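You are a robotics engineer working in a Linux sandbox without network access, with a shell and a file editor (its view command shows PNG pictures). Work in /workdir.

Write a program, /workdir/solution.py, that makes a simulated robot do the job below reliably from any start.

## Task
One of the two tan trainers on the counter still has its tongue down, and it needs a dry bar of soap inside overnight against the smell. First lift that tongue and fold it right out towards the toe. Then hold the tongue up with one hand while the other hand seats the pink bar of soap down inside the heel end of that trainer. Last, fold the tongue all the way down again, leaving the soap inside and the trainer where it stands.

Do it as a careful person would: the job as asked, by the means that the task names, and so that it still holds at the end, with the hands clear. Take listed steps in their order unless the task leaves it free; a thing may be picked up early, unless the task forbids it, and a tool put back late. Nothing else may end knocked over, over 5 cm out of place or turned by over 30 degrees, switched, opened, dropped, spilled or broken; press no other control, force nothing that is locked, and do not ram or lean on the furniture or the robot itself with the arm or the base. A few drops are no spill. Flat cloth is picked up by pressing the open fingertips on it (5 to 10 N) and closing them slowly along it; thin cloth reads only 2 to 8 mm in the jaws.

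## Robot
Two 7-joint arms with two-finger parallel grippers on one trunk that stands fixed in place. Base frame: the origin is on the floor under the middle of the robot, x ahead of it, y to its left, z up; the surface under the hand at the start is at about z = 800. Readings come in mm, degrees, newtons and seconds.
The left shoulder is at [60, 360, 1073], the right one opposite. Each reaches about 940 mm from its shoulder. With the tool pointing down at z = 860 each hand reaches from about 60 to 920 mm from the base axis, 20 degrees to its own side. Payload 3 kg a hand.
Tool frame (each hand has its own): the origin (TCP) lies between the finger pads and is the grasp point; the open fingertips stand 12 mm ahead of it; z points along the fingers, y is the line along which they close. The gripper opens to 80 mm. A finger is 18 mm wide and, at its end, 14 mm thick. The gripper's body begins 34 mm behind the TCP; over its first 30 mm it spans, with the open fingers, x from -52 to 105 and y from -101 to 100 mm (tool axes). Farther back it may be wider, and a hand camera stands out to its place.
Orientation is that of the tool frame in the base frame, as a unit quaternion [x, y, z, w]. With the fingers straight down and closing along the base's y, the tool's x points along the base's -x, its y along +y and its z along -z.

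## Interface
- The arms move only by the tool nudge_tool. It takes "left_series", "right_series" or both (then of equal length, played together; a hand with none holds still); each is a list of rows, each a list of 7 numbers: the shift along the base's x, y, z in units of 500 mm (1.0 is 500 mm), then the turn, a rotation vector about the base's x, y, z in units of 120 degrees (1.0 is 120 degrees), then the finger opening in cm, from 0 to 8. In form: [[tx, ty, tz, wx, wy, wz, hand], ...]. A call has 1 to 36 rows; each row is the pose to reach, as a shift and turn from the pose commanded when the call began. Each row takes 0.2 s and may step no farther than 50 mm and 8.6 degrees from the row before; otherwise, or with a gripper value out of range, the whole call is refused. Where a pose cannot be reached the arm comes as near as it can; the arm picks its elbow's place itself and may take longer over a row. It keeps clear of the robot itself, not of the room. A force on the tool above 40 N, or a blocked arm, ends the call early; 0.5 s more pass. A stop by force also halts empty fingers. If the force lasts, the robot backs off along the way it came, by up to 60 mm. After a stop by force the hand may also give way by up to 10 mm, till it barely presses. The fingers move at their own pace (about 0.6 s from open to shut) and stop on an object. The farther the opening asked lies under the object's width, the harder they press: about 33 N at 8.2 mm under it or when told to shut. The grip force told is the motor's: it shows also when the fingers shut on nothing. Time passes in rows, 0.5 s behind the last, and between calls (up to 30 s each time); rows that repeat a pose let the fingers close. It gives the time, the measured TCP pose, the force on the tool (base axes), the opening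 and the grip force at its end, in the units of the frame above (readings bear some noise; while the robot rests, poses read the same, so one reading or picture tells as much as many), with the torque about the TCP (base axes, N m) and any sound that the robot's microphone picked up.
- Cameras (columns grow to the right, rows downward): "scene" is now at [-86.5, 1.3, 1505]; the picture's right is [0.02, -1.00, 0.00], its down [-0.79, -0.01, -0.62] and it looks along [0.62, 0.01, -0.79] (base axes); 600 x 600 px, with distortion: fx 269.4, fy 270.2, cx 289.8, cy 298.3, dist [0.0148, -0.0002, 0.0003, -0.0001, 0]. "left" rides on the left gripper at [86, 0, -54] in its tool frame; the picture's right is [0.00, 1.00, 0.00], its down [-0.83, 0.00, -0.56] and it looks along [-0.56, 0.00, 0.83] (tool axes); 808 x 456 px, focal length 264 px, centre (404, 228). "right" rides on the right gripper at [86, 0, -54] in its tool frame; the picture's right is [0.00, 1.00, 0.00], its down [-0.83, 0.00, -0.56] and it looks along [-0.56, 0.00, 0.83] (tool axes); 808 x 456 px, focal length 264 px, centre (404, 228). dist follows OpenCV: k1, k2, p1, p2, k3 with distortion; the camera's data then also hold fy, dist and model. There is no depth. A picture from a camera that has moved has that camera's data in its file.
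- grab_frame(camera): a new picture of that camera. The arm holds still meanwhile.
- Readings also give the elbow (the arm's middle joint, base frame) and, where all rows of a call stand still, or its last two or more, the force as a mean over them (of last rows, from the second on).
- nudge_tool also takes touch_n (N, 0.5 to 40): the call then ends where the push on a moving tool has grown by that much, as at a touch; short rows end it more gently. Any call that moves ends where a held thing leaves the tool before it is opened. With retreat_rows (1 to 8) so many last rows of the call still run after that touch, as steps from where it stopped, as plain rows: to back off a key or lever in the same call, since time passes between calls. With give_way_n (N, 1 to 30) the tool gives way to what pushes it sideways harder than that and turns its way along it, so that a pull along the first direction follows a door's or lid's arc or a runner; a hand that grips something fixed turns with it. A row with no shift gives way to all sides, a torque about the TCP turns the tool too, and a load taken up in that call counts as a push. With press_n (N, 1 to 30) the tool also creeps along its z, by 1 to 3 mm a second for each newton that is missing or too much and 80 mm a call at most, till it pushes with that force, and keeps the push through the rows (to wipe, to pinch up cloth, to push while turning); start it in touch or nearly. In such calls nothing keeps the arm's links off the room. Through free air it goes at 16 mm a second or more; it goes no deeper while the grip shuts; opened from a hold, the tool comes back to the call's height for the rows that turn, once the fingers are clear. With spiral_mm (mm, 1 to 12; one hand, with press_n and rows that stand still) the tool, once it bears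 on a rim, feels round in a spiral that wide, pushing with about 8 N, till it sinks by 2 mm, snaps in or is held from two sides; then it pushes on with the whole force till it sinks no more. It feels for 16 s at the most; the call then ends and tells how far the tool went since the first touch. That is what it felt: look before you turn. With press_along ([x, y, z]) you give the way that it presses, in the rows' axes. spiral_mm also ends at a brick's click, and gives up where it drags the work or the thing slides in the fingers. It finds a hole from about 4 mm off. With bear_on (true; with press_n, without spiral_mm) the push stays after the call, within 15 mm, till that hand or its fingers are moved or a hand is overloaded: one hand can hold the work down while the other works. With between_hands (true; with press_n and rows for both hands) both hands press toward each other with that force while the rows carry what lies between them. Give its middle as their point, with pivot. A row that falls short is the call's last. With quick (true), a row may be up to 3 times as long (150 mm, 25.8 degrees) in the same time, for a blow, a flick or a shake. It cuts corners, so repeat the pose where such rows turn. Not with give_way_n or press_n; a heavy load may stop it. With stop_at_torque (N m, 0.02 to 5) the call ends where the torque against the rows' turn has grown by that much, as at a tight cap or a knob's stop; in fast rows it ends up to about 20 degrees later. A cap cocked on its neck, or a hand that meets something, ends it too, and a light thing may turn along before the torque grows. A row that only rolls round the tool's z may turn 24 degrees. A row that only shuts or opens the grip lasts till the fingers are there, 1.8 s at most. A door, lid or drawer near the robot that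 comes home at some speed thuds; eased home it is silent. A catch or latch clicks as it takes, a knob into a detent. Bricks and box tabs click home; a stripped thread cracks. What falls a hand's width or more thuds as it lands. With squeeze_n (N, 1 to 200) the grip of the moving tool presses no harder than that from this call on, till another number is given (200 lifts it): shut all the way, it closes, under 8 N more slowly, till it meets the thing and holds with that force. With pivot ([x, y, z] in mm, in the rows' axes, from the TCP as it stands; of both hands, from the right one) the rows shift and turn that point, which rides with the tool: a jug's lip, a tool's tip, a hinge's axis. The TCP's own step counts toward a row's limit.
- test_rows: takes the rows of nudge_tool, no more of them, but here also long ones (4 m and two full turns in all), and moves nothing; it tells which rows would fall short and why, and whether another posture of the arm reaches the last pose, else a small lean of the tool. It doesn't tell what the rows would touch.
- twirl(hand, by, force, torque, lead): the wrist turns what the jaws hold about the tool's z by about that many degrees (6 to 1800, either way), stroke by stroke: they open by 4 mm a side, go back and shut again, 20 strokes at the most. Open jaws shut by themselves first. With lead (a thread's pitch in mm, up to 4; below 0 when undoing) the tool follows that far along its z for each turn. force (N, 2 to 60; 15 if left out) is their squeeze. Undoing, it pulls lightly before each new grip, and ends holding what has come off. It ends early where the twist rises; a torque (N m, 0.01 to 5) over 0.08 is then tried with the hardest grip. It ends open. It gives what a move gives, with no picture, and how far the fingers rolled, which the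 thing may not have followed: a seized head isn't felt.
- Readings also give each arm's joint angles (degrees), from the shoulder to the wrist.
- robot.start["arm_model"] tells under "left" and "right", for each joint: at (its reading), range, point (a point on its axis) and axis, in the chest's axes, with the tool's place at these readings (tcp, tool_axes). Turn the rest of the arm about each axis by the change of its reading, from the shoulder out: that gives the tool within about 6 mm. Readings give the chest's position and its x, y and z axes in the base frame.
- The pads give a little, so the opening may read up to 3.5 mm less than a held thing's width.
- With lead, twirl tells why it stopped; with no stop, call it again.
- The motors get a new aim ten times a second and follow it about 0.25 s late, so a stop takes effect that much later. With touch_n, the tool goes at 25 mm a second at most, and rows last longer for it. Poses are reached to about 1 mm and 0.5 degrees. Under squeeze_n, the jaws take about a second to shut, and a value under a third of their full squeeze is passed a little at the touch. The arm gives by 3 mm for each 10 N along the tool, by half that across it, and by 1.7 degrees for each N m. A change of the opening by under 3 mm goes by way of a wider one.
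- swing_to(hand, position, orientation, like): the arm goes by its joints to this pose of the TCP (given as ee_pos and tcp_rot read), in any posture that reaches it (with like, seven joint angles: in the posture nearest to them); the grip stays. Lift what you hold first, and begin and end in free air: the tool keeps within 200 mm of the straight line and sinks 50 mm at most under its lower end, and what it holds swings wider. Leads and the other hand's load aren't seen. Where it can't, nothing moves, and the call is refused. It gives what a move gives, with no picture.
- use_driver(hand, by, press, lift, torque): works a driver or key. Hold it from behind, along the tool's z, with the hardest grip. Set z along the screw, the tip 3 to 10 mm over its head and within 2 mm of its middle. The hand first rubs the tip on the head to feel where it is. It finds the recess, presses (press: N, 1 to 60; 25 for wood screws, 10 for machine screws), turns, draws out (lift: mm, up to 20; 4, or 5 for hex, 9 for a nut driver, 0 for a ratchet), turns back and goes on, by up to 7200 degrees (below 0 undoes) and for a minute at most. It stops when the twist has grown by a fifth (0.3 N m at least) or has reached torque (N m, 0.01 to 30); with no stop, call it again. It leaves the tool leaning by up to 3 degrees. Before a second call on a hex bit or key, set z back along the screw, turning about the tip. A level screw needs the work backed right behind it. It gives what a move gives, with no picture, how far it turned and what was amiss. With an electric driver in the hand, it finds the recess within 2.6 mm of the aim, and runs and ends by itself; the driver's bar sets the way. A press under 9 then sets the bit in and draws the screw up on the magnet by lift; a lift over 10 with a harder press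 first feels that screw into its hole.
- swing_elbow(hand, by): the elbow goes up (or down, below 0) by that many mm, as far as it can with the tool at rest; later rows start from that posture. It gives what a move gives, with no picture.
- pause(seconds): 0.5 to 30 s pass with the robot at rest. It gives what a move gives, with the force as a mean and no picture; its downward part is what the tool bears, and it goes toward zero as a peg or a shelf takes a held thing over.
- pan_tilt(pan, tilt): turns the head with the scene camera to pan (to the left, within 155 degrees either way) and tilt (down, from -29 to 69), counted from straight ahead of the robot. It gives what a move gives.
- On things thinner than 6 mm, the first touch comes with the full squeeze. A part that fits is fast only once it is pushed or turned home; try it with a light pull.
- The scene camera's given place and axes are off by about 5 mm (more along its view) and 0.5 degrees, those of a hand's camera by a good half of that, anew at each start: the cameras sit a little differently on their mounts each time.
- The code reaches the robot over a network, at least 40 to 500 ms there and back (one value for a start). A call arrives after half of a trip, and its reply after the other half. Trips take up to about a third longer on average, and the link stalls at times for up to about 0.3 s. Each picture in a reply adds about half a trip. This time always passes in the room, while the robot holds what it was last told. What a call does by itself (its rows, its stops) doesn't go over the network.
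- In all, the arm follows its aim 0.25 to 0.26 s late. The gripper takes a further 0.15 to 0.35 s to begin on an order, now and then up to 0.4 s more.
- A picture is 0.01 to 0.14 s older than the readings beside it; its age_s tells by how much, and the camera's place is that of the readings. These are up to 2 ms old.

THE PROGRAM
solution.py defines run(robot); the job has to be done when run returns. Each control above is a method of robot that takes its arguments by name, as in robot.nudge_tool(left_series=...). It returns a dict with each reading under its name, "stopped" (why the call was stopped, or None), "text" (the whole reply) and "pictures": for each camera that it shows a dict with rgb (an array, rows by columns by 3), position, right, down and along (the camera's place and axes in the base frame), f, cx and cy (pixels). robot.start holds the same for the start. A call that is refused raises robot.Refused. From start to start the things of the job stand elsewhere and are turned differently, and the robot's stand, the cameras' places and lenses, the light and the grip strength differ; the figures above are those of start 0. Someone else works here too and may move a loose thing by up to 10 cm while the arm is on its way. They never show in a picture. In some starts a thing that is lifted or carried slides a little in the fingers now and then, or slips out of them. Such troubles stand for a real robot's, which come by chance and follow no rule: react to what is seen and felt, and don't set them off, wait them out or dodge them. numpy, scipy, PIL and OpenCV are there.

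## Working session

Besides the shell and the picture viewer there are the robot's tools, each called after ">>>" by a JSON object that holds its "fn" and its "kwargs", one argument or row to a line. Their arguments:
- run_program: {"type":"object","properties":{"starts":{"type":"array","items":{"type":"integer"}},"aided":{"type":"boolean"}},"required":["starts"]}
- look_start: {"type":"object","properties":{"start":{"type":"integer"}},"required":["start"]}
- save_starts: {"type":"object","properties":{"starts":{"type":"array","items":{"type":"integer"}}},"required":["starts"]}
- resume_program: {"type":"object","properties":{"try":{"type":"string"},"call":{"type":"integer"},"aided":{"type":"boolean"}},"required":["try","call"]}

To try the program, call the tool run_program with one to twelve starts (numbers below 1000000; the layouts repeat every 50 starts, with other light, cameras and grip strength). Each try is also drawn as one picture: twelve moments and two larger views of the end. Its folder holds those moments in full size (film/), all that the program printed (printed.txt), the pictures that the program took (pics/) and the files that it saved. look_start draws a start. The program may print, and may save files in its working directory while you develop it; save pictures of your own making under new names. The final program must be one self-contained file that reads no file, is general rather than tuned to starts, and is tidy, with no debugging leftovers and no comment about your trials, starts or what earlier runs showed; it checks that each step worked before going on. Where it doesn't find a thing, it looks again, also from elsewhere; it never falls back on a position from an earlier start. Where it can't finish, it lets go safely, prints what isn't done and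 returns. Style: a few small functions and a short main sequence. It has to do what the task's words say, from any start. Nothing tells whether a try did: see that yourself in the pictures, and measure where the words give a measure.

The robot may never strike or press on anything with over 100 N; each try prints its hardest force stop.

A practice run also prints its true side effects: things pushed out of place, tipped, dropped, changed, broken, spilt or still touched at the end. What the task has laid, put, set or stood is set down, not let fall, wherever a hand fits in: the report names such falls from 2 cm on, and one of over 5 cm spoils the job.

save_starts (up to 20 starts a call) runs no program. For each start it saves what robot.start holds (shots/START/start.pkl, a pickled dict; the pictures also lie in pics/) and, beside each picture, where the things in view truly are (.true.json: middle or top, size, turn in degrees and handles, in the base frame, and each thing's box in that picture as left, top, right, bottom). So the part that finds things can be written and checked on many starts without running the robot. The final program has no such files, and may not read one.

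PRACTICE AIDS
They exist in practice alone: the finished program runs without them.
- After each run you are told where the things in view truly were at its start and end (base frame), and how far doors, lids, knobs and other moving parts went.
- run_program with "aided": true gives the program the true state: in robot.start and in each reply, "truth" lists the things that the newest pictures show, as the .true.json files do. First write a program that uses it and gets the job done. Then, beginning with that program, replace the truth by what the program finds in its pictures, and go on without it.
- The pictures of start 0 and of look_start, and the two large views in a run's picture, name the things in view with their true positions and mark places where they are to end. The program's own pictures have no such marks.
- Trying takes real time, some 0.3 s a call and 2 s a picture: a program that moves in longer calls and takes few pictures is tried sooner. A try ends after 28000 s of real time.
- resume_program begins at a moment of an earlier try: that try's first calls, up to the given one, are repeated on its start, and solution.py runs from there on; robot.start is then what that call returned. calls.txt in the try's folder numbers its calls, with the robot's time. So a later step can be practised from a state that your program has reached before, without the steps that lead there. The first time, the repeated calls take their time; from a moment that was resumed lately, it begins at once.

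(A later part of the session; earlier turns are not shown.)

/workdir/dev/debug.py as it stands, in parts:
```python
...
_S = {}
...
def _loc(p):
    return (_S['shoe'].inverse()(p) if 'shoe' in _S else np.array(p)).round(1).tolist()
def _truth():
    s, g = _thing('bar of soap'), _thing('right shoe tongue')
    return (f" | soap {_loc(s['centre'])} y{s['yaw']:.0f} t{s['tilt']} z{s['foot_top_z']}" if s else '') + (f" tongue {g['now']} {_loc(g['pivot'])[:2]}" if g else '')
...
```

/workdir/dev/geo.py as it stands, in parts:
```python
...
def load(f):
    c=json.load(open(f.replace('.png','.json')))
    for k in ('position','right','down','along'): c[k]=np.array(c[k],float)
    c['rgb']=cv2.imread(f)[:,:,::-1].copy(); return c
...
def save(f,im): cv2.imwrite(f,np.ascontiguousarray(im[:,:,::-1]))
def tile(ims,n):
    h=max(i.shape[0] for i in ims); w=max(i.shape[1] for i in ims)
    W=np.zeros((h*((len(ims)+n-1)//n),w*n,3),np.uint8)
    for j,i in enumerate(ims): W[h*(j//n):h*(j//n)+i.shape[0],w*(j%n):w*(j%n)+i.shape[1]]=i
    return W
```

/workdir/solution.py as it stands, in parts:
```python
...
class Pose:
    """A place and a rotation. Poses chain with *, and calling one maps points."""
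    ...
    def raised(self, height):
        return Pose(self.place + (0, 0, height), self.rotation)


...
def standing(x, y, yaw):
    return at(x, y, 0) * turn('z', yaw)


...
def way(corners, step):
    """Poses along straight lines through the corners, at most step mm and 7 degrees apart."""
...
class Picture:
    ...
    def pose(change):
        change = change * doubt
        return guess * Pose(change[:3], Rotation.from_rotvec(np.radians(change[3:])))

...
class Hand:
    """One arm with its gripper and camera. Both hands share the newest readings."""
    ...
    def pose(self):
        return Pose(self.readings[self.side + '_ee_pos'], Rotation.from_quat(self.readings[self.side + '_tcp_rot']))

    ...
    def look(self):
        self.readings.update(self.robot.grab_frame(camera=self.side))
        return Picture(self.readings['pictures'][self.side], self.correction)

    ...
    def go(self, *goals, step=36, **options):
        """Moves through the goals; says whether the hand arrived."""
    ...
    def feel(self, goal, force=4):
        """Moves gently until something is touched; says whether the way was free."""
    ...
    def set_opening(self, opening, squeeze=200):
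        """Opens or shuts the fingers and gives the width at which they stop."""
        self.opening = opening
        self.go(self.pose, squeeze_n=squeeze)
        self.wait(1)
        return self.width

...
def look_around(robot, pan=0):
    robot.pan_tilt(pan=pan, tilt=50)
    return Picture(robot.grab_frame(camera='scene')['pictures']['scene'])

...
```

>>> {"fn": "run_program", "kwargs": {
  "starts": [31,35,23,49,10,3],
  "aided": true
}}

```text
start 31: the program ran to its end; ended at 255 s after 131 calls; force stops 0; side effects: none; picture: runs/027_start31/film.png
truly, at the start (base frame, mm): right shoe tongue middle [702.0, 14.0, 904.0], turned to -0.0 degrees (shut 0.0, open 160.0); bar of soap middle [458.0, -180.0, 815.0], turned -100.0 degrees; inside of the right trainer top [695.0, 11.0, 836.0], turned 8.0 degrees; toothbrush middle [738.0, 288.0, 863.0], turned 51.0 degrees; clear plastic box middle [747.0, 286.0, 830.0], turned -78.0 degrees; spray head middle [869.0, 583.0, 1105.0], turned to 0.0 degrees (shut -25.0, open 30.0); left shoe tongue middle [836.0, 164.0, 892.0], turned to 159.7 degrees (shut 0.0, open 160.0); left tan trainer middle [711.0, 142.0, 861.0], turned 10.0 degrees; clear lid middle [746.0, 291.0, 802.0], turned -78.0 degrees; shoelace middle [633.0, -241.0, 802.0]; bottle cap middle [954.0, 76.0, 1028.0], turned -140.0 degrees
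truly, at the end (base frame, mm): right shoe tongue middle [700.0, 17.0, 904.0], turned to -0.0 degrees (shut 0.0, open 160.0); bar of soap middle [617.0, -3.0, 851.0], turned 180.0 degrees; inside of the right trainer top [693.0, 13.0, 836.0], turned 8.0 degrees; shoelace middle [632.0, -386.0, 802.0]; shoelace middle [633.0, -241.0, 802.0]; dryer door middle [645.0, -656.0, 1022.0], turned to 0.0 degrees (shut 0.0, open 115.0)
truly, parts that move: right shoe tongue turns from 0 (shut) to 160 (open) degrees: -0 at the start, -0 to 159.3 on the way, -0 at the end; spray head turns from -25 (shut) to 30 (open) degrees: 0 at the start, 0 to 0 on the way, 0 at the end; left shoe tongue turns from 0 (shut) to 160 (open) degrees: 159.7 at the start, 159.7 to 159.7 on the way, 159.7 at the end; dryer door turns from 0 (shut) to 115 (open) degrees: 0 at the start, 0 to 0 on the way, 0 at the end; dial turns from 0 (shut) to 355 (open) degrees: 0 at the start, 0 to 0 on the way, 0 at the end; tile cleaner bottle trigger turns from 0 (shut) to 20 (open) degrees: -0 at the start, -0 to -0 on the way, -0 at the end
True

start 35: the program crashed; ended at 96 s after 55 calls; force stops 0; side effects: none; picture: runs/027_start35/film.png
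truly, at the start (base frame, mm): right shoe tongue middle [602.0, 115.0, 904.0], turned to -0.0 degrees (shut 0.0, open 160.0); bar of soap middle [558.0, -26.0, 815.0], turned 14.0 degrees; inside of the right trainer top [595.0, 111.0, 836.0], turned 8.0 degrees; tile cleaner bottle trigger middle [797.0, -256.0, 1025.0], turned to -0.0 degrees (shut 0.0, open 20.0); toothbrush middle [638.0, 388.0, 863.0], turned 51.0 degrees; left shoe tongue middle [736.0, 264.0, 892.0], turned to 159.7 degrees (shut 0.0, open 160.0); clear plastic box middle [647.0, 387.0, 830.0], turned -78.0 degrees; bottle cap middle [854.0, 176.0, 1028.0], turned -140.0 degrees; left tan trainer middle [611.0, 242.0, 861.0], turned 10.0 degrees; clear lid middle [646.0, 391.0, 802.0], turned -78.0 degrees; shoelace middle [533.0, -141.0, 802.0]; bottle cap middle [942.0, 217.0, 1118.0], turned -125.0 degrees; sponge middle [700.0, -215.0, 816.0]; dial middle [670.0, -300.0, 848.0], turned to 0.0 degrees (shut 0.0, open 355.0); spray head middle [769.0, 683.0, 1105.0], turned to 0.0 degrees (shut -25.0, open 30.0); right tan trainer middle [594.0, 113.0, 861.0], turned 8.0 degrees
truly, at the end (base frame, mm): right shoe tongue middle [719.0, 132.0, 899.0], turned to 152.9 degrees (shut 0.0, open 160.0); bar of soap middle [425.0, -127.0, 815.0], turned 24.0 degrees; inside of the right trainer top [595.0, 111.0, 836.0], turned 8.0 degrees; shoelace middle [533.0, -141.0, 802.0]; dryer door middle [546.0, -556.0, 1022.0], turned to 0.0 degrees (shut 0.0, open 115.0); right tan trainer middle [594.0, 113.0, 861.0], turned 8.0 degrees; shoelace middle [532.0, -285.0, 802.0]; sponge middle [700.0, -215.0, 816.0]; dial middle [670.0, -300.0, 848.0], turned to 0.0 degrees (shut 0.0, open 355.0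); kitchen timer middle [670.0, -300.0, 817.0], turned -100.0 degrees; left tan trainer middle [611.0, 242.0, 861.0], turned 10.0 degrees; yellow-green cloth middle [782.0, -58.0, 806.0]; tile cleaner bottle trigger middle [797.0, -256.0, 1025.0], turned to -0.0 degrees (shut 0.0, open 20.0); soft white brush middle [782.0, 122.0, 818.0], turned -122.0 degrees; dryer heat knob middle [547.0, -625.0, 836.0], turned to 0.0 degrees (shut 0.0, open 90.0); tile cleaner bottle middle [810.0, -290.0, 935.0], turned -70.0 degrees
truly, parts that move: right shoe tongue turns from 0 (shut) to 160 (open) degrees: -0 at the start, -0 to 160 on the way, 152.9 at the end; tile cleaner bottle trigger turns from 0 (shut) to 20 (open) degrees: -0 at the start, -0 to -0 on the way, -0 at the end; left shoe tongue turns from 0 (shut) to 160 (open) degrees: 159.7 at the start, 159.7 to 159.7 on the way, 159.7 at the end; dial turns from 0 (shut) to 355 (open) degrees: 0 at the start, 0 to 0 on the way, 0 at the end; spray head turns from -25 (shut) to 30 (open) degrees: 0 at the start, 0 to 0 on the way, 0 at the end; dryer door turns from 0 (shut) to 115 (open) degrees: 0 at the start, 0 to 0 on the way, 0 at the end; dryer heat knob turns from 0 (shut) to 90 (open) degrees: 0 at the start, 0 to 0 on the way, 0 at the end
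Traceback (most recent call last):
  File "solution.py", line 669, in run
    shoe = seat_soap(robot, left, right, shoe)
  File "solution.py", line 651, in seat_soap
    hand_over(left, right)
    ~~~~~~~~~^^^^^^^^^^^^^
  File "solution.py", line 694, in g
    try: r = f(*a, **k)
             ~^^^^^^^^^
  File "solution.py", line 574, in hand_over
    left.move(left.pose.raised(140), MEETING * WIDTH_GRIP, step=25)
    ~~~~~~~~~^^^^^^^^^^^^^^^^^^^^^^^^^^^^^^^^^^^^^^^^^^^^^^^^^^^^^^
  File "solution.py", line 336, in move
    raise Failed(f'the {self.side} hand could not get where it had to go')
<run_path>.Failed: the left hand could not get where it had to go

start 23: the program ran to its end; ended at 311 s after 168 calls; force stops 1, the hardest at 40 N; side effects: none; picture: runs/027_start23/film.png
truly, at the start (base frame, mm): right shoe tongue middle [652.0, 64.0, 904.0], turned to -0.0 degrees (shut 0.0, open 160.0); bar of soap middle [472.0, -214.0, 815.0], turned 122.0 degrees; inside of the right trainer top [645.0, 61.0, 836.0], turned 8.0 degrees; toothbrush middle [688.0, 338.0, 863.0], turned 51.0 degrees; tile cleaner bottle trigger middle [847.0, -306.0, 1025.0], turned to -0.0 degrees (shut 0.0, open 20.0); left shoe tongue middle [786.0, 214.0, 892.0], turned to 159.7 degrees (shut 0.0, open 160.0); shoelace middle [583.0, -191.0, 802.0]; bottle cap middle [904.0, 126.0, 1028.0], turned -140.0 degrees; left tan trainer middle [661.0, 192.0, 861.0], turned 10.0 degrees; clear plastic box middle [697.0, 336.0, 830.0], turned -78.0 degrees; spray switch middle [799.0, 637.0, 1125.0], turned to -0.0 degrees (shut 0.0, open 22.0); shoelace middle [582.0, -336.0, 802.0]; dial middle [720.0, -350.0, 848.0], turned to 0.0 degrees (shut 0.0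, open 355.0); spray head middle [819.0, 633.0, 1105.0], turned to 0.0 degrees (shut -25.0, open 30.0); dryer door middle [596.0, -606.0, 1022.0], turned to 0.0 degrees (shut 0.0, open 115.0); clear lid middle [696.0, 341.0, 802.0], turned -78.0 degrees
truly, at the end (base frame, mm): right shoe tongue middle [647.0, 66.0, 904.0], turned to -0.0 degrees (shut 0.0, open 160.0); bar of soap middle [565.0, 45.0, 851.0], turned -179.0 degrees; inside of the right trainer top [641.0, 63.0, 836.0], turned 9.0 degrees; dryer door middle [596.0, -606.0, 1022.0], turned to 0.0 degrees (shut 0.0, open 115.0); shoelace middle [582.0, -336.0, 802.0]; shoelace middle [583.0, -191.0, 802.0]; toothbrush middle [688.0, 338.0, 863.0], turned 51.0 degrees; dial middle [720.0, -350.0, 848.0], turned to 0.0 degrees (shut 0.0, open 355.0)
truly, parts that move: right shoe tongue turns from 0 (shut) to 160 (open) degrees: -0 at the start, -0 to 160 on the way, -0 at the end; tile cleaner bottle trigger turns from 0 (shut) to 20 (open) degrees: -0 at the start, -0 to -0 on the way, -0 at the end; left shoe tongue turns from 0 (shut) to 160 (open) degrees: 159.7 at the start, 159.7 to 159.7 on the way, 159.7 at the end; spray switch turns from 0 (shut) to 22 (open) degrees: -0 at the start, -0 to -0 on the way, -0 at the end; dial turns from 0 (shut) to 355 (open) degrees: 0 at the start, 0 to 0 on the way, 0 at the end; spray head turns from -25 (shut) to 30 (open) degrees: 0 at the start, 0 to 0 on the way, 0 at the end; dryer door turns from 0 (shut) to 115 (open) degrees: 0 at the start, 0 to 0 on the way, 0 at the end
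True

start 49: the program crashed; ended at 119 s after 67 calls; force stops 0; side effects: soap bar tipped; shoe right tongue is still touched; picture: runs/027_start49/film.png
truly, at the start (base frame, mm): right shoe tongue middle [541.0, 24.0, 904.0], turned to -0.0 degrees (shut 0.0, open 160.0); bar of soap middle [399.0, -162.0, 815.0], turned 88.0 degrees; inside of the right trainer top [534.0, 21.0, 836.0], turned 4.0 degrees; toothbrush middle [688.0, 338.0, 863.0], turned 51.0 degrees; left tan trainer middle [661.0, 192.0, 861.0], turned 10.0 degrees; left shoe tongue middle [786.0, 214.0, 892.0], turned to 159.7 degrees (shut 0.0, open 160.0); clear plastic box middle [697.0, 336.0, 830.0], turned -78.0 degrees; clear lid middle [696.0, 341.0, 802.0], turned -78.0 degrees; tile cleaner bottle trigger middle [847.0, -306.0, 1025.0], turned to -0.0 degrees (shut 0.0, open 20.0); bottle cap middle [904.0, 126.0, 1028.0], turned -140.0 degrees; right tan trainer middle [533.0, 23.0, 861.0], turned 4.0 degrees; dryer door middle [596.0, -606.0, 1022.0], turned to 0.0 degrees (shut 0.0, open 115.0); shoelace middle [583.0, -191.0, 802.0]; shoelace middle [582.0, -336.0, 802.0]; dial middle [720.0, -350.0, 848.0], turned to 0.0 degrees (shut 0.0, open 355.0); spray head middle [819.0, 633.0, 1105.0], turned to 0.0 degrees (shut -25.0, open 30.0)
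truly, at the end (base frame, mm): right shoe tongue middle [658.0, 30.0, 901.0], turned to 152.3 degrees (shut 0.0, open 160.0); bar of soap middle [450.0, 23.0, 865.0], turned 3.0 degrees; inside of the right trainer top [533.0, 22.0, 837.0], turned 3.0 degrees; right tan trainer middle [532.0, 23.0, 862.0], turned 3.0 degrees; soft white brush middle [832.0, 72.0, 818.0], turned -122.0 degrees; left tan trainer middle [661.0, 192.0, 861.0], turned 10.0 degrees; left shoe tongue middle [786.0, 214.0, 892.0], turned to 159.7 degrees (shut 0.0, open 160.0); yellow-green cloth middle [832.0, -108.0, 806.0]; shoe soap bottle middle [904.0, 126.0, 916.0], turned -140.0 degrees; shoelace middle [583.0, -191.0, 802.0]; horsehair brush middle [914.0, 223.0, 819.0], turned -137.0 degrees; toothbrush middle [688.0, 338.0, 863.0], turned 51.0 degrees; clear plastic box middle [697.0, 336.0, 830.0], turned -78.0 degrees; sponge middle [750.0, -265.0, 816.0]; white brush tray middle [968.0, -95.0, 823.0], turned 0.0 degrees; clear lid middle [696.0, 341.0, 802.0], turned -78.0 degrees
truly, parts that move: right shoe tongue turns from 0 (shut) to 160 (open) degrees: -0 at the start, -0 to 159.5 on the way, 152.3 at the end; left shoe tongue turns from 0 (shut) to 160 (open) degrees: 159.7 at the start, 159.7 to 159.7 on the way, 159.7 at the end; tile cleaner bottle trigger turns from 0 (shut) to 20 (open) degrees: -0 at the start, -0 to -0 on the way, -0 at the end; dryer door turns from 0 (shut) to 115 (open) degrees: 0 at the start, 0 to 0 on the way, 0 at the end; dial turns from 0 (shut) to 355 (open) degrees: 0 at the start, 0 to 0 on the way, 0 at the end; spray head turns from -25 (shut) to 30 (open) degrees: 0 at the start, 0 to 0 on the way, 0 at the end
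Traceback (most recent call last):
  File "solution.py", line 669, in run
    shoe = seat_soap(robot, left, right, shoe)
  File "solution.py", line 655, in seat_soap
    lay_flat(right, shoe)
    ~~~~~~~~^^^^^^^^^^^^^
  File "solution.py", line 694, in g
    try: r = f(*a, **k)
             ~^^^^^^^^^
  File "solution.py", line 625, in lay_flat
    right.move(finger(-3, 922))
    ~~~~~~~~~~^^^^^^^^^^^^^^^^^
  File "solution.py", line 336, in move
    raise Failed(f'the {self.side} hand could not get where it had to go')
<run_path>.Failed: the right hand could not get where it had to go

start 10: the program ran to its end; ended at 231 s after 130 calls; force stops 0; side effects: none; picture: runs/027_start10/film.png
truly, at the start (base frame, mm): right shoe tongue middle [702.0, 114.0, 904.0], turned to -0.0 degrees (shut 0.0, open 160.0); bar of soap middle [496.0, -124.0, 815.0], turned -127.0 degrees; inside of the right trainer top [695.0, 111.0, 836.0], turned 8.0 degrees; tile cleaner bottle trigger middle [897.0, -256.0, 1025.0], turned to -0.0 degrees (shut 0.0, open 20.0); shoelace middle [633.0, -141.0, 802.0]; left tan trainer middle [711.0, 242.0, 861.0], turned 10.0 degrees; shoelace middle [632.0, -286.0, 802.0]
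truly, at the end (base frame, mm): right shoe tongue middle [699.0, 118.0, 904.0], turned to -0.0 degrees (shut 0.0, open 160.0); bar of soap middle [615.0, 95.0, 851.0], turned -178.0 degrees; inside of the right trainer top [692.0, 114.0, 836.0], turned 10.0 degrees; dryer door middle [646.0, -556.0, 1022.0], turned to 0.0 degrees (shut 0.0, open 115.0); shoelace middle [632.0, -286.0, 802.0]
truly, parts that move: right shoe tongue turns from 0 (shut) to 160 (open) degrees: -0 at the start, -0 to 159 on the way, -0 at the end; tile cleaner bottle trigger turns from 0 (shut) to 20 (open) degrees: -0 at the start, -0 to -0 on the way, -0 at the end; dryer door turns from 0 (shut) to 115 (open) degrees: 0 at the start, 0 to 0 on the way, 0 at the end; left shoe tongue turns from 0 (shut) to 160 (open) degrees: 159.7 at the start, 159.7 to 159.7 on the way, 159.7 at the end; dial turns from 0 (shut) to 355 (open) degrees: 0 at the start, 0 to 0 on the way, 0 at the end
True

start 3: the program crashed; ended at 113 s after 57 calls; force stops 0; side effects: soap bar tipped; shoe right tongue is still touched; picture: runs/027_start3/film.png
truly, at the start (base frame, mm): right shoe tongue middle [652.0, 64.0, 904.0], turned to -0.0 degrees (shut 0.0, open 160.0); bar of soap middle [480.0, -172.0, 815.0], turned -98.0 degrees; inside of the right trainer top [645.0, 61.0, 836.0], turned 8.0 degrees; left tan trainer middle [661.0, 192.0, 861.0], turned 10.0 degrees; tile cleaner bottle trigger middle [847.0, -306.0, 1025.0], turned to -0.0 degrees (shut 0.0, open 20.0); shoelace middle [583.0, -191.0, 802.0]; right tan trainer middle [644.0, 63.0, 861.0], turned 8.0 degrees; toothbrush middle [688.0, 338.0, 863.0], turned 51.0 degrees; left shoe tongue middle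 [786.0, 214.0, 892.0], turned to 159.7 degrees (shut 0.0, open 160.0); shoelace middle [582.0, -336.0, 802.0]; dial middle [720.0, -350.0, 848.0], turned to 0.0 degrees (shut 0.0, open 355.0); clear plastic box middle [697.0, 336.0, 830.0], turned -78.0 degrees; sponge middle [750.0, -265.0, 816.0]; kitchen timer middle [720.0, -350.0, 817.0], turned -100.0 degrees; clear lid middle [696.0, 341.0, 802.0], turned -78.0 degrees; bottle cap middle [904.0, 126.0, 1028.0], turned -140.0 degrees
truly, at the end (base frame, mm): right shoe tongue middle [771.0, 84.0, 901.0], turned to 151.9 degrees (shut 0.0, open 160.0); bar of soap middle [541.0, -36.0, 815.0], turned 179.0 degrees; inside of the right trainer top [647.0, 62.0, 836.0], turned 9.0 degrees; soft white brush middle [832.0, 72.0, 818.0], turned -122.0 degrees; shoe soap bottle middle [904.0, 126.0, 916.0], turned -140.0 degrees; left shoe tongue middle [786.0, 214.0, 892.0], turned to 159.7 degrees (shut 0.0, open 160.0); right tan trainer middle [646.0, 64.0, 861.0], turned 9.0 degrees; horsehair brush middle [914.0, 223.0, 819.0], turned -137.0 degrees; left tan trainer middle [661.0, 192.0, 861.0], turned 10.0 degrees; big water bottle middle [992.0, 167.0, 961.0], turned -125.0 degrees; shoelace middle [583.0, -191.0, 802.0]; yellow-green cloth middle [832.0, -108.0, 806.0]; stiff black brush middle [990.0, -75.0, 821.0], turned -87.0 degrees; white brush tray middle [968.0, -95.0, 823.0], turned 0.0 degrees; toothbrush middle [688.0, 338.0, 863.0], turned 51.0 degrees; clear plastic box middle [697.0, 336.0, 830.0], turned -78.0 degrees
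truly, parts that move: right shoe tongue turns from 0 (shut) to 160 (open) degrees: -0 at the start, -0 to 159.5 on the way, 151.9 at the end; tile cleaner bottle trigger turns from 0 (shut) to 20 (open) degrees: -0 at the start, -0 to -0 on the way, -0 at the end; left shoe tongue turns from 0 (shut) to 160 (open) degrees: 159.7 at the start, 159.7 to 159.7 on the way, 159.7 at the end; dial turns from 0 (shut) to 355 (open) degrees: 0 at the start, 0 to 0 on the way, 0 at the end; dryer door turns from 0 (shut) to 115 (open) degrees: 0 at the start, 0 to 0 on the way, 0 at the end
Traceback (most recent call last):
  File "solution.py", line 669, in run
    shoe = seat_soap(robot, left, right, shoe)
  File "solution.py", line 654, in seat_soap
    lower_soap(right, shoe)
    ~~~~~~~~~~^^^^^^^^^^^^^
  File "solution.py", line 694, in g
    try: r = f(*a, **k)
             ~^^^^^^^^^
  File "solution.py", line 604, in lower_soap
    check_grip(right, 22, 34)
    ~~~~~~~~~~^^^^^^^^^^^^^^^
  File "solution.py", line 503, in check_grip
    raise Slipped
<run_path>.Slipped
```

```bash
cd /workdir; for s in 35 49 3; do echo "== $s"; tail -n +5 runs/027_start$s/trace.txt | cut -c1-330 | sed 's/ tongue [0-9.]* \[.*\]$//'; done
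```

```text
== 35
   41 open_tongue done | soap [-124.7, -132.6, 815.0] y14 t0 z[800.0, 830.0]
   45 fit_soap [-131.2, -134.8, 815.0] yaw -167 misfit 0.4 vs guess [-0.5  0.3  0. ] [0.  0.  4.4] | soap [-124.7, -132.6, 815.0] y14 t0 z[800.0, 830.0]
   45 pick_grip None for [551.9, -29.1, 815.0] yaw -167.2
   52 fit_soap [-123.5, -135.2, 815.0] yaw 15 misfit 1.0 vs guess [0.2 0.2 0. ] [ 0.   0.  -1.7] | soap [-124.7, -132.6, 815.0] y14 t0 z[800.0, 830.0]
   56 set_opening right 0 -> 0.0
   63 feel right False at [-124.1, -136.2, 842.1] off [-0.5 -1.1  8.1] F [0.4 0.2 1.1] w 0.0 | soap [-124.7, -132.6, 815.0] y14 t0 z[800.0, 830.0]
   68 go right True at [-289.7, -169.3, 841.8] goal [-290.0, -170.0, 842.0] rot 0.2 F [ 1.2 -0.1  5.6] w 0.0 stop None  | soap [-279.2, -163.2, 815.0] y13 t0 z[800.0, 830.0]
   77 drag_soap done | soap [-281.3, -163.9, 815.0] y13 t0 z[800.0, 830.0]
   78 fit_soap [-285.9, -165.2, 815.0] yaw -167 misfit 0.4 vs guess [-0.6  0.   0. ] [0.  0.  5.5] | soap [-281.3, -163.9, 815.0] y13 t0 z[800.0, 830.0]
   84 fit_soap [-280.4, -163.8, 815.0] yaw 13 misfit 0.8 vs guess [0.3 0.  0. ] [0.  0.  0.1] | soap [-281.3, -163.9, 815.0] y13 t0 z[800.0, 830.0]
   89 feel left True at [-253.1, -162.6, 819.6] off [ 1.4 -0.5  0.8] F [ 0.6 -0.7 -0.7] w 79.7 | soap [-281.3, -163.9, 815.0] y13 t0 z[800.0, 830.0]
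   92 set_opening left 0 -> 53.1
   92 pick_soap done | soap [-281.5, -164.9, 815.0] y12 t0 z[800.0, 830.0]
   96 go left False at [-254.6, -164.4, 1002.3] goal [-254.6, -165.3, 1002.7] rot 0.6 F [ 0.1 -1.2 -0.9] w 0.0 stop stopped in row 15 (left hand): the held thing left the tool; the commanded pose is now the measured one  | soap [-271.6, -212.0, 815.0] y24 t0 z[800.0, 830.0]
  hand_over RAISED Failed the left hand could not get where it had to go
== 49
   39 open_tongue done | soap [-210.9, -179.1, 815.0] y88 t0 z[800.0, 830.0]
   43 fit_soap [-212.4, -171.9, 815.0] yaw -92 misfit 0.5 vs guess [-0.4  0.2  0. ] [ 0.  0. -9.] | soap [-210.9, -179.1, 815.0] y88 t0 z[800.0, 830.0]
   50 fit_soap [-211.5, -177.3, 815.0] yaw 87 misfit 0.8 vs guess [0.9 0.1 0. ] [0. 0. 0.] | soap [-210.9, -179.1, 815.0] y88 t0 z[800.0, 830.0]
   56 feel left True at [-209.4, -152.1, 818.8] off [-0.5 -0.8 -0. ] F [-0.1 -0.4 -0.7] w 79.8 | soap [-210.9, -179.1, 815.0] y88 t0 z[800.0, 830.0]
   59 set_opening left 0 -> 52.4
   59 pick_soap done | soap [-211.9, -179.0, 815.0] y89 t0 z[800.0, 830.0]
   66 fit_soap [-186.1, -116.5, 998.1] yaw 50 misfit 1.6 vs guess [ 0.7  1.8 -0.8] [-6.4  1.6  2.1] | soap [-186.7, -118.3, 1000.0] y51 t45 z[969.0, 1031.0]
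   72 feel right True at [-179.1, -123.2, 1010.4] off [0.5 0.7 0.1] F [ 0.5  0.2 -0.4] w 46.1 | soap [-186.7, -119.3, 1000.0] y51 t45 z[969.0, 1031.0]
   75 set_opening right 0 -> 28.4
   80 hand_over done | soap [-186.7, -119.3, 999.0] y52 t45 z[969.0, 1030.0]
   87 fit_trainer [600.5, 27.5, 0.0] yaw 2.9 angle 152 | soap [-263.5, -226.3, 974.0] y10 t65 z[934.0, 1013.0]
   94 feel left True at [87.8, -0.4, 909.6] off [ 0.1 -0.4  1.4] F [0.3 0.1 0.7] w 80.0 | soap [-263.5, -226.3, 974.0] y10 t65 z[934.0, 1013.0]
   98 set_opening left 0 -> 65.5
   98 hold_tongue done | soap [-263.5, -226.3, 974.0] y10 t65 z[934.0, 1013.0]
  100 fit_soap [-151.5, -115.2, 957.4] yaw 9 misfit 1.3 vs guess [ 1.6  1.7 -0.7] [ 2.6 -0.3  5. ] | soap [-154.6, -115.7, 962.0] y9 t65 z[922.0, 1001.0]
  107 feel right True at [-141.6, -7.4, 954.4] off [-0.2  0.1  4.4] F [ 0.6  0.5 -0.3] w 28.3 | soap [-147.0, -5.0, 942.0] y8 t74 z[901.0, 983.0]
  114 feel right False at [-140.5, 0.2, 889.4] off [ 0.9 -0.2 13.4] F [2.9 2.2 0.9] w 28.3 | soap [-145.6, 2.0, 877.0] y8 t76 z[836.0, 918.0]
  118 lower_soap done | soap [-150.5, 3.2, 865.0] y3 t83 z[831.0, 900.0]
  119 go right False at [-149.2, -4.6, 925.9] goal [-142.0, -3.0, 922.0] rot 3.2 F [ 1.1 -0.4  0. ] w 35.0 stop None t: 119.0
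left_ee_pos: [687.3, 31.6, 909.4]
left_tcp_rot: [-0.018, 0.989, -0.135, -0.049]
left_wrist_force: [-1.0, 0.4, -0.7]
left_moment: [-0.14, -0.06, -0.21]
left_gripper_width: 64.7
left_grasp_forc | soap [-150.5, 3.2, 865.0] y3 t83 z[831.0, 900.0]
  lay_flat RAISED Failed the right hand could not get where it had to go
== 3
   46 open_tongue done | soap [-266.5, -208.7, 815.0] y-98 t0 z[800.0, 830.0]
   52 fit_soap [-273.5, -204.1, 815.0] yaw -95 misfit 0.8 vs guess [-0.6  0.2  0. ] [ 0.   0.  -3.3] | soap [-266.5, -208.7, 815.0] y-98 t0 z[800.0, 830.0]
   59 fit_soap [-268.3, -207.9, 815.0] yaw 82 misfit 1.0 vs guess [0.7 0.3 0. ] [0.  0.  0.1] | soap [-266.5, -208.7, 815.0] y-98 t0 z[800.0, 830.0]
   65 feel left True at [-259.1, -185.0, 818.8] off [ 2.2 -1.8 -0. ] F [ 0.2 -0.6 -0.5] w 79.8 | soap [-266.5, -208.7, 815.0] y-98 t0 z[800.0, 830.0]
   69 set_opening left 0 -> 53.1
   69 pick_soap done | soap [-266.5, -208.7, 815.0] y-98 t0 z[800.0, 830.0]
   76 fit_soap [-315.3, -129.4, 996.0] yaw 52 misfit 1.6 vs guess [ 0.9  2.  -3.7] [-4.  -2.2  0.9] | soap [-315.5, -130.6, 998.0] y-127 t49 z[965.0, 1032.0]
   83 feel right True at [-310.9, -138.9, 1008.0] off [-1.2 -1.   0.3] F [0.4 0.1 0.2] w 46.0 | soap [-315.5, -130.6, 998.0] y-127 t49 z[964.0, 1032.0]
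   87 set_opening right 0 -> 29.2
   91 hand_over done | soap [-315.5, -130.6, 998.0] y-128 t50 z[964.0, 1031.0]
   97 fit_trainer [712.8, 73.6, 0.0] yaw 8.5 angle 152 | soap [-260.9, -224.4, 972.0] y-166 t73 z[933.0, 1011.0]
  106 feel left True at [89.2, 1.6, 908.4] off [1.3 1.8 0.2] F [-0.3  0.6  0.4] w 79.8 | soap [-260.9, -224.4, 972.0] y-166 t73 z[933.0, 1011.0]
  110 set_opening left 0 -> 64.9
  110 hold_tongue done | soap [-260.9, -224.4, 972.0] y-167 t73 z[933.0, 1011.0]
  112 fit_soap [-180.9, -77.7, 823.1] yaw 82 misfit 2.5 vs guess [  3.3 145.8  -6.3] [ 14.  -21.7  63.5] | soap [-185.8, -81.0, 815.0] y179 t174 z[797.0, 832.0]
  lower_soap RAISED Slipped 
```

```bash
cd /workdir; for s in 23; do echo "== $s"; tail -n +7 runs/027_start$s/trace.txt | cut -c1-300 | sed 's/ tongue [0-9.]* \[.*\]$//' | head -42; done
```

```text
== 23
   51 pick_grip None for [474.4, -227.1, 815.0] yaw 121.3
   57 fit_soap [-276.7, -251.4, 815.0] yaw 122 misfit 0.4 vs guess [0.8 0.4 0. ] [0.  0.  5.8] | soap [-277.4, -251.9, 815.0] y122 t0 z[800.0, 830.0]
   62 set_opening right 0 -> 0.1
   70 feel right False at [-276.2, -249.9, 842.0] off [0.3 1.6 8. ] F [ 0.5 -0.8  1.2] w 0.1 | soap [-277.4, -251.9, 815.0] y122 t0 z[800.0, 830.0]
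   72 go right False at [-281.8, -214.2, 841.7] goal [-290.0, -170.0, 842.0] rot 0.2 F [0.3 0.4 0.7] w 13.8 stop stopped in row 7 (right hand): the force on the tool passed its limit at 40 N (the readings are from after the stop); the commanded pose is now the measured one  | soap [-279.6, -232.3, 8
   81 drag_soap done | soap [-279.6, -232.3, 815.0] y123 t0 z[800.0, 830.0]
   82 fit_soap [-279.4, -244.8, 815.0] yaw 124 misfit 0.2 vs guess [-0.6  0.   0. ] [  0.    0.  -11.2] | soap [-279.6, -232.3, 815.0] y123 t0 z[800.0, 830.0]
   82 pick_grip None for [469.0, -207.3, 815.0] yaw 124.4
   88 fit_soap [-278.7, -231.7, 815.0] yaw 122 misfit 0.4 vs guess [0.9 0.6 0. ] [0.  0.  5.3] | soap [-279.6, -232.3, 815.0] y123 t0 z[800.0, 830.0]
   94 set_opening right 0 -> 0.1
  102 feel right False at [-277.0, -233.6, 841.8] off [ 2.  -1.6  7.8] F [-0.8  0.3  0.8] w 0.1 | soap [-279.6, -232.3, 815.0] y123 t0 z[800.0, 830.0]
  105 go right True at [-289.6, -169.7, 841.6] goal [-290.0, -170.0, 842.0] rot 0.3 F [ 0.6 -2.4  5.8] w 0.1 stop None  | soap [-286.9, -177.7, 815.0] y124 t0 z[800.0, 829.0]
  114 drag_soap done | soap [-286.9, -177.7, 815.0] y124 t0 z[800.0, 830.0]
  115 fit_soap [-287.5, -189.7, 815.0] yaw 124 misfit 0.2 vs guess [ 0.4 -0.   0. ] [  0.   0. -12.] | soap [-286.9, -177.7, 815.0] y124 t0 z[800.0, 830.0]
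  123 fit_soap [-288.1, -179.5, 815.0] yaw -56 misfit 0.9 vs guess [ 0.8 -0.3  0. ] [ 0.   0.  -0.7] | soap [-286.9, -177.7, 815.0] y124 t0 z[800.0, 830.0]
  130 feel left True at [-274.1, -204.4, 817.8] off [ 3. -1. -1.] F [-0.6 -0.2  0.3] w 80.1 | soap [-286.9, -177.7, 815.0] y124 t0 z[800.0, 830.0]
  134 set_opening left 0 -> 51.6
  134 pick_soap done | soap [-286.9, -177.7, 815.0] y124 t0 z[800.0, 830.0]
  143 fit_soap [-313.8, -133.4, 997.7] yaw 50 misfit 1.5 vs guess [-1.   1.7 -0.3] [2.2 1.5 1.4] | soap [-315.1, -135.3, 1000.0] y-130 t45 z[969.0, 1030.0]
  150 feel right True at [-305.8, -141.9, 1008.2] off [ 1.2  1.1 -0.2] F [-0.2 -0.8 -0.6] w 45.8 | soap [-315.1, -135.3, 1000.0] y-130 t45 z[969.0, 1030.0]
  154 set_opening right 0 -> 27.9
  158 hand_over done | soap [-314.1, -135.4, 999.0] y-128 t46 z[967.0, 1030.0]
  164 fit_trainer [710.7, 74.6, 0.0] yaw 8.1 angle 151 | soap [-265.4, -227.5, 972.0] y-165 t74 z[933.0, 1011.0]
  172 feel left True at [87.6, -0.4, 908.8] off [ 0.3 -0.4 -1. ] F [-0.1 -0.8 -0.1] w 80.0 | soap [-265.4, -227.5, 972.0] y-165 t74 z[933.0, 1011.0]
  177 set_opening left 0 -> 65.2
  177 hold_tongue done | soap [-265.4, -227.5, 972.0] y-165 t74 z[933.0, 1011.0]
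  179 fit_soap [-150.5, -117.4, 960.2] yaw 14 misfit 1.3 vs guess [ 0.8  1.1 -1.8] [ 3.8 -0.3  3.7] | soap [-153.8, -117.1, 964.0] y-165 t74 z[925.0, 1003.0]
  185 feel right True at [-142.0, -8.6, 951.5] off [-1.  -1.3  1.5] F [ 0.5 -0.1 -0.6] w 28.0 | soap [-147.2, -6.9, 939.0] y-167 t85 z[899.0, 978.0]
  195 feel right False at [-141.8, -1.5, 890.7] off [-0.7 -2.1 14.7] F [-1.1  1.1  0.9] w 28.0 | soap [-147.2, 0.2, 878.0] y-167 t85 z[838.0, 918.0]
  200 lower_soap done | soap [-151.0, 1.7, 865.0] y-170 t94 z[831.0, 899.0]
  204 set_opening right 0 -> 0.2
  212 feel right False at [-140.0, -1.2, 906.2] off [ 1.7  2.1 34.2] F [0.4 0.2 0.1] w 0.2 | soap [-150.9, 2.7, 864.0] y-170 t95 z[830.0, 899.0]
  221 feel right False at [-142.9, 13.9, 907.1] off [-0.9 -0.2 27.1] F [ 0.9 -0.6  0.4] w 0.2 | soap [-150.9, 2.7, 864.0] y-170 t95 z[830.0, 899.0]
  226 go right True at [-141.6, -17.4, 906.3] goal [-142.0, -17.0, 907.1] rot 0.4 F [-0.1  0.   2.7] w 0.2 stop None  | soap [-150.4, -8.5, 865.0] y-170 t72 z[829.0, 900.0]
  229 go right True at [-140.7, -17.0, 905.6] goal [-141.6, -17.4, 906.3] rot 0.1 F [-0.6 -2.2  8.3] w 0.2 stop None  | soap [-149.4, -8.6, 864.0] y-170 t72 z[828.0, 901.0]
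  239 feel right False at [-142.3, -4.5, 880.3] off [-0.1 -1.5  8.3] F [0.  0.3 0.8] w 0.2 | soap [-145.5, -9.2, 851.0] y-180 t6 z[831.0, 871.0]
  241 lay_flat done | soap [-145.5, -9.2, 851.0] y-180 t6 z[831.0, 871.0]
  253 fit_trainer [710.3, 76.3, 0.0] yaw 8.9 angle 151 | soap [-145.4, -8.9, 851.0] y-180 t6 z[831.0, 871.0]
  262 feel left True at [89.1, 1.7, 914.3] off [2.3 2.1 1.6] F [-0.6  0.1  0.2] w 80.0 | soap [-145.4, -8.9, 851.0] y-180 t6 z[831.0, 871.0]
  266 set_opening left 0 -> 66.9
  284 fit_trainer [706.8, 76.6, 0.0] yaw 9.0 angle 1 | soap [-146.0, -8.9, 851.0] y-179 t5 z[831.0, 870.0]
  291 set_opening left 0 -> 0.0
```

```bash
cd /workdir; sed -n '28,50p' runs/027_start23/calls.txt | cut -c1-200; tail -5 runs/027_start49/calls.txt | cut -c1-200; tail -6 runs/027_start3/calls.txt | cut -c1-200; tail -4 runs/027_start35/calls.txt | cut -c1-200; grep -c . runs/027_start23/calls.txt; ls runs/027_start3/pics runs/027_start23/film; python - <<'E'
import sys,glob; sys.path.insert(0,'dev')
import geo,cv2
fs=sorted(glob.glob('runs/027_start3/pics/*.png'))
a=geo.load(fs[-1])['rgb']; 
b=[f for f in fs if 'left' in f]
geo.save('dev/m.png',geo.tile([a,geo.load(b[4])['rgb']],2)); print(fs[-1],b)
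E
```

```text
28 56.9 s nudge_tool
29 57.2 s grab_frame
30 59.0 s nudge_tool
31 60.7 s nudge_tool
32 62.5 s pause
33 63.8 s pause
34 66.3 s nudge_tool
35 67.7 s pause
36 68.9 s nudge_tool
37 70.2 s pause
38 72.3 s nudge_tool
39 73.5 s nudge_tool
40 75.1 s nudge_tool
41 77.0 s pause
42 81.0 s nudge_tool
43 82.2 s nudge_tool
44 83.5 s pan_tilt
45 83.8 s grab_frame
46 85.3 s nudge_tool
47 88.5 s nudge_tool
48 88.9 s grab_frame
49 90.6 s nudge_tool
50 92.4 s nudge_tool
63 113.6 s pause
64 115.1 s nudge_tool
65 116.7 s pause
66 118.2 s nudge_tool
67 119.0 s nudge_tool
52 102.1 s pause
53 105.5 s nudge_tool
54 107.9 s nudge_tool
55 109.6 s pause
56 112.1 s nudge_tool
57 112.4 s grab_frame
52 89.0 s nudge_tool
53 90.7 s nudge_tool
54 92.3 s pause
55 96.4 s nudge_tool
168
runs/027_start23/film:
00_0s.png
01_20s.png
02_38s.png
03_59s.png
04_81s.png
05_100s.png
06_117s.png
07_150s.png
08_177s.png
09_220s.png
10_262s.png
11_311s.png

runs/027_start3/pics:
000_left.json
000_left.png
000_right.json
000_right.png
000_scene.json
000_scene.png
005_scene.json
005_scene.png
008_left.json
008_left.png
030_left.json
030_left.png
034_scene.json
034_scene.png
038_left.json
038_left.png
049_left.json
049_left.png
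050_right.json
050_right.png
065_left.json
065_left.png
074_right.json
074_right.png
runs/027_start3/pics/074_right.png ['runs/027_start3/pics/000_left.png', 'runs/027_start3/pics/008_left.png', 'runs/027_start3/pics/030_left.png', 'runs/027_start3/pics/038_left.png', 'runs/027_start3/pics/049_left.png', 'runs/027_start3/pics/065_left.png']
```

View /workdir/dev/m.png

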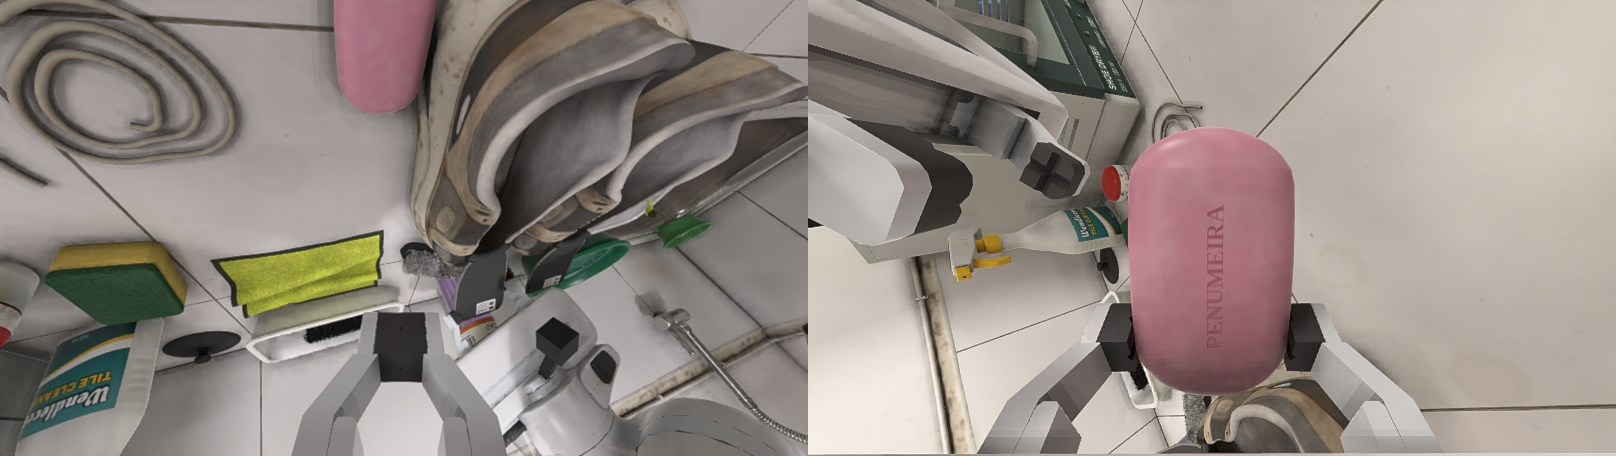

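```bash
cd /workdir; cat > dev/r1.py <<'E'

def hands(robot):
    R = dict(robot.start); out = []
    for side in ('left', 'right'):
        h = Hand.__new__(Hand); h.robot, h.side, h.readings = robot, side, R; h.correction = Pose()
        h.opening = 80 if h.width > 75 else 0; out.append(h)
    _S['readings'] = R
    return out
E
cat > dev/r2.py <<'E'

def run(robot):
    left, right = hands(robot); shoe = _S['shoe'] = standing(710.7, 74.6, 8.1)
    a = right.pose; goal = Pose(shoe((-290, -170, 842)), a.rotation); P = way([a, goal], 8)
    for k in range(0, 8, 2):
        ok = right.go(P[k + 1], step=9, press_n=6); print(ok, _loc(right.pose.place), right.force, right.readings['right_moment'], right.width, _truth(), right.readings['stopped'])
    right.look(); look_around(robot)
E
cat src/*.py dev/debug.py dev/r1.py dev/r2.py > solution.py
```

```text
(no output)
```

>>> {"fn": "resume_program", "kwargs": {
  "try": "027_start23",
  "call": 37,
  "aided": true
}}

```text
start 23: the program ran to its end; ended at 75 s after 7 calls; force stops 2, the hardest at 40 N; side effects: soap bar is still touched; picture: runs/028_start23/film.png
truly, at the start (base frame, mm): right shoe tongue middle [652.0, 64.0, 904.0], turned to -0.0 degrees (shut 0.0, open 160.0); bar of soap middle [472.0, -214.0, 815.0], turned 122.0 degrees; inside of the right trainer top [645.0, 61.0, 836.0], turned 8.0 degrees; toothbrush middle [688.0, 338.0, 863.0], turned 51.0 degrees; tile cleaner bottle trigger middle [847.0, -306.0, 1025.0], turned to -0.0 degrees (shut 0.0, open 20.0); left shoe tongue middle [786.0, 214.0, 892.0], turned to 159.7 degrees (shut 0.0, open 160.0); shoelace middle [583.0, -191.0, 802.0]; bottle cap middle [904.0, 126.0, 1028.0], turned -140.0 degrees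; left tan trainer middle [661.0, 192.0, 861.0], turned 10.0 degrees; clear plastic box middle [697.0, 336.0, 830.0], turned -78.0 degrees; spray switch middle [799.0, 637.0, 1125.0], turned to -0.0 degrees (shut 0.0, open 22.0); shoelace middle [582.0, -336.0, 802.0]; dial middle [720.0, -350.0, 848.0], turned to 0.0 degrees (shut 0.0, open 355.0); spray head middle [819.0, 633.0, 1105.0], turned to 0.0 degrees (shut -25.0, open 30.0); dryer door middle [596.0, -606.0, 1022.0], turned to 0.0 degrees (shut 0.0, open 115.0); clear lid middle [696.0, 341.0, 802.0], turned -78.0 degrees
truly, at the end (base frame, mm): right shoe tongue middle [770.0, 81.0, 900.0], turned to 152.0 degrees (shut 0.0, open 160.0); bar of soap middle [465.0, -180.0, 815.0], turned 122.0 degrees; inside of the right trainer top [645.0, 62.0, 836.0], turned 8.0 degrees; shoelace middle [583.0, -191.0, 802.0]; shoelace middle [582.0, -336.0, 802.0]; right tan trainer middle [644.0, 63.0, 861.0], turned 8.0 degrees; sponge middle [750.0, -265.0, 816.0]; dial middle [720.0, -350.0, 848.0], turned to 0.0 degrees (shut 0.0, open 355.0); kitchen timer middle [720.0, -350.0, 817.0], turned -100.0 degrees; yellow-green cloth middle [832.0, -108.0, 806.0]; left tan trainer middle [661.0, 192.0, 861.0], turned 10.0 degrees; toothbrush middle [688.0, 338.0, 863.0], turned 51.0 degrees; soft white brush middle [832.0, 72.0, 818.0], turned -122.0 degrees; clear plastic box middle [697.0, 336.0, 830.0], turned -78.0 degrees
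truly, parts that move: right shoe tongue turns from 0 (shut) to 160 (open) degrees: -0 at the start, -0 to 160 on the way, 152 at the end; tile cleaner bottle trigger turns from 0 (shut) to 20 (open) degrees: -0 at the start, -0 to -0 on the way, -0 at the end; left shoe tongue turns from 0 (shut) to 160 (open) degrees: 159.7 at the start, 159.7 to 159.7 on the way, 159.7 at the end; spray switch turns from 0 (shut) to 22 (open) degrees: -0 at the start, -0 to -0 on the way, -0 at the end; dial turns from 0 (shut) to 355 (open) degrees: 0 at the start, 0 to 0 on the way, 0 at the end; spray head turns from -25 (shut) to 30 (open) degrees: 0 at the start, 0 to 0 on the way, 0 at the end; dryer door turns from 0 (shut) to 115 (open) degrees: 0 at the start, 0 to 0 on the way, 0 at the end
False [-276.4, -244.1, 841.8] [0.5 0.  0. ] [0.04, 0.04, 0.02] 14.1  | soap [-276.8, -251.1, 815.0] y122 t0 z[800.0, 830.0] tongue 152.0 [-0.9, -1.5] stopped in row 2 (right hand): the force on the tool passed its limit at 40 N (the readings are from after the stop); the commanded pose is now the measured one
False [-277.1, -241.3, 842.0] [-0.1  0.1  0.7] [0.04, 0.04, 0.03] 0.2  | soap [-276.8, -251.1, 815.0] y122 t0 z[800.0, 830.0] tongue 152.0 [-0.9, -1.5] stopped in row 2 (right hand): the force on the tool passed its limit at 40 N (the readings are from after the stop); the commanded pose is now the measured one
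True [-282.5, -206.5, 841.3] [ 0.7 -2.2  7.3] [-0.07, 0.05, 0.0] 0.2  | soap [-278.3, -225.6, 815.0] y122 t1 z[799.0, 830.0] tongue 152.0 [-0.9, -1.5] None
True [-286.7, -192.1, 841.6] [ 0.7 -1.4  6.6] [-0.05, -0.02, 0.0] 0.2  | soap [-280.1, -217.3, 815.0] y122 t0 z[800.0, 830.0] tongue 152.0 [-0.9, -1.5] None
```

```bash
cd /workdir; cat > dev/r2.py <<'E'

def run(robot):
    left, right = hands(robot); shoe = _S['shoe'] = standing(710.7, 74.6, 8.1)
    a = right.pose
    def show(t): print(t, _loc(right.pose.place), right.force, right.width, right.readings['right_grasp_force'], _truth()[:44], (right.readings['stopped'] or '')[:70])
    show('start')
    for k in range(3): right.go(a); show('still')
    for k in range(3): right.go(*[a] * 4, press_n=6); show('press')
    right.go(a.raised(15)); right.set_opening(24); show('open'); right.feel(a.raised(-8)); show('felt')
    goal = Pose(shoe((-290, -170, 842)), a.rotation)
    right.go(goal, step=8, press_n=6); show('drag')
E
cat src/*.py dev/debug.py dev/r1.py dev/r2.py > solution.py
```

```text
(no output)
```

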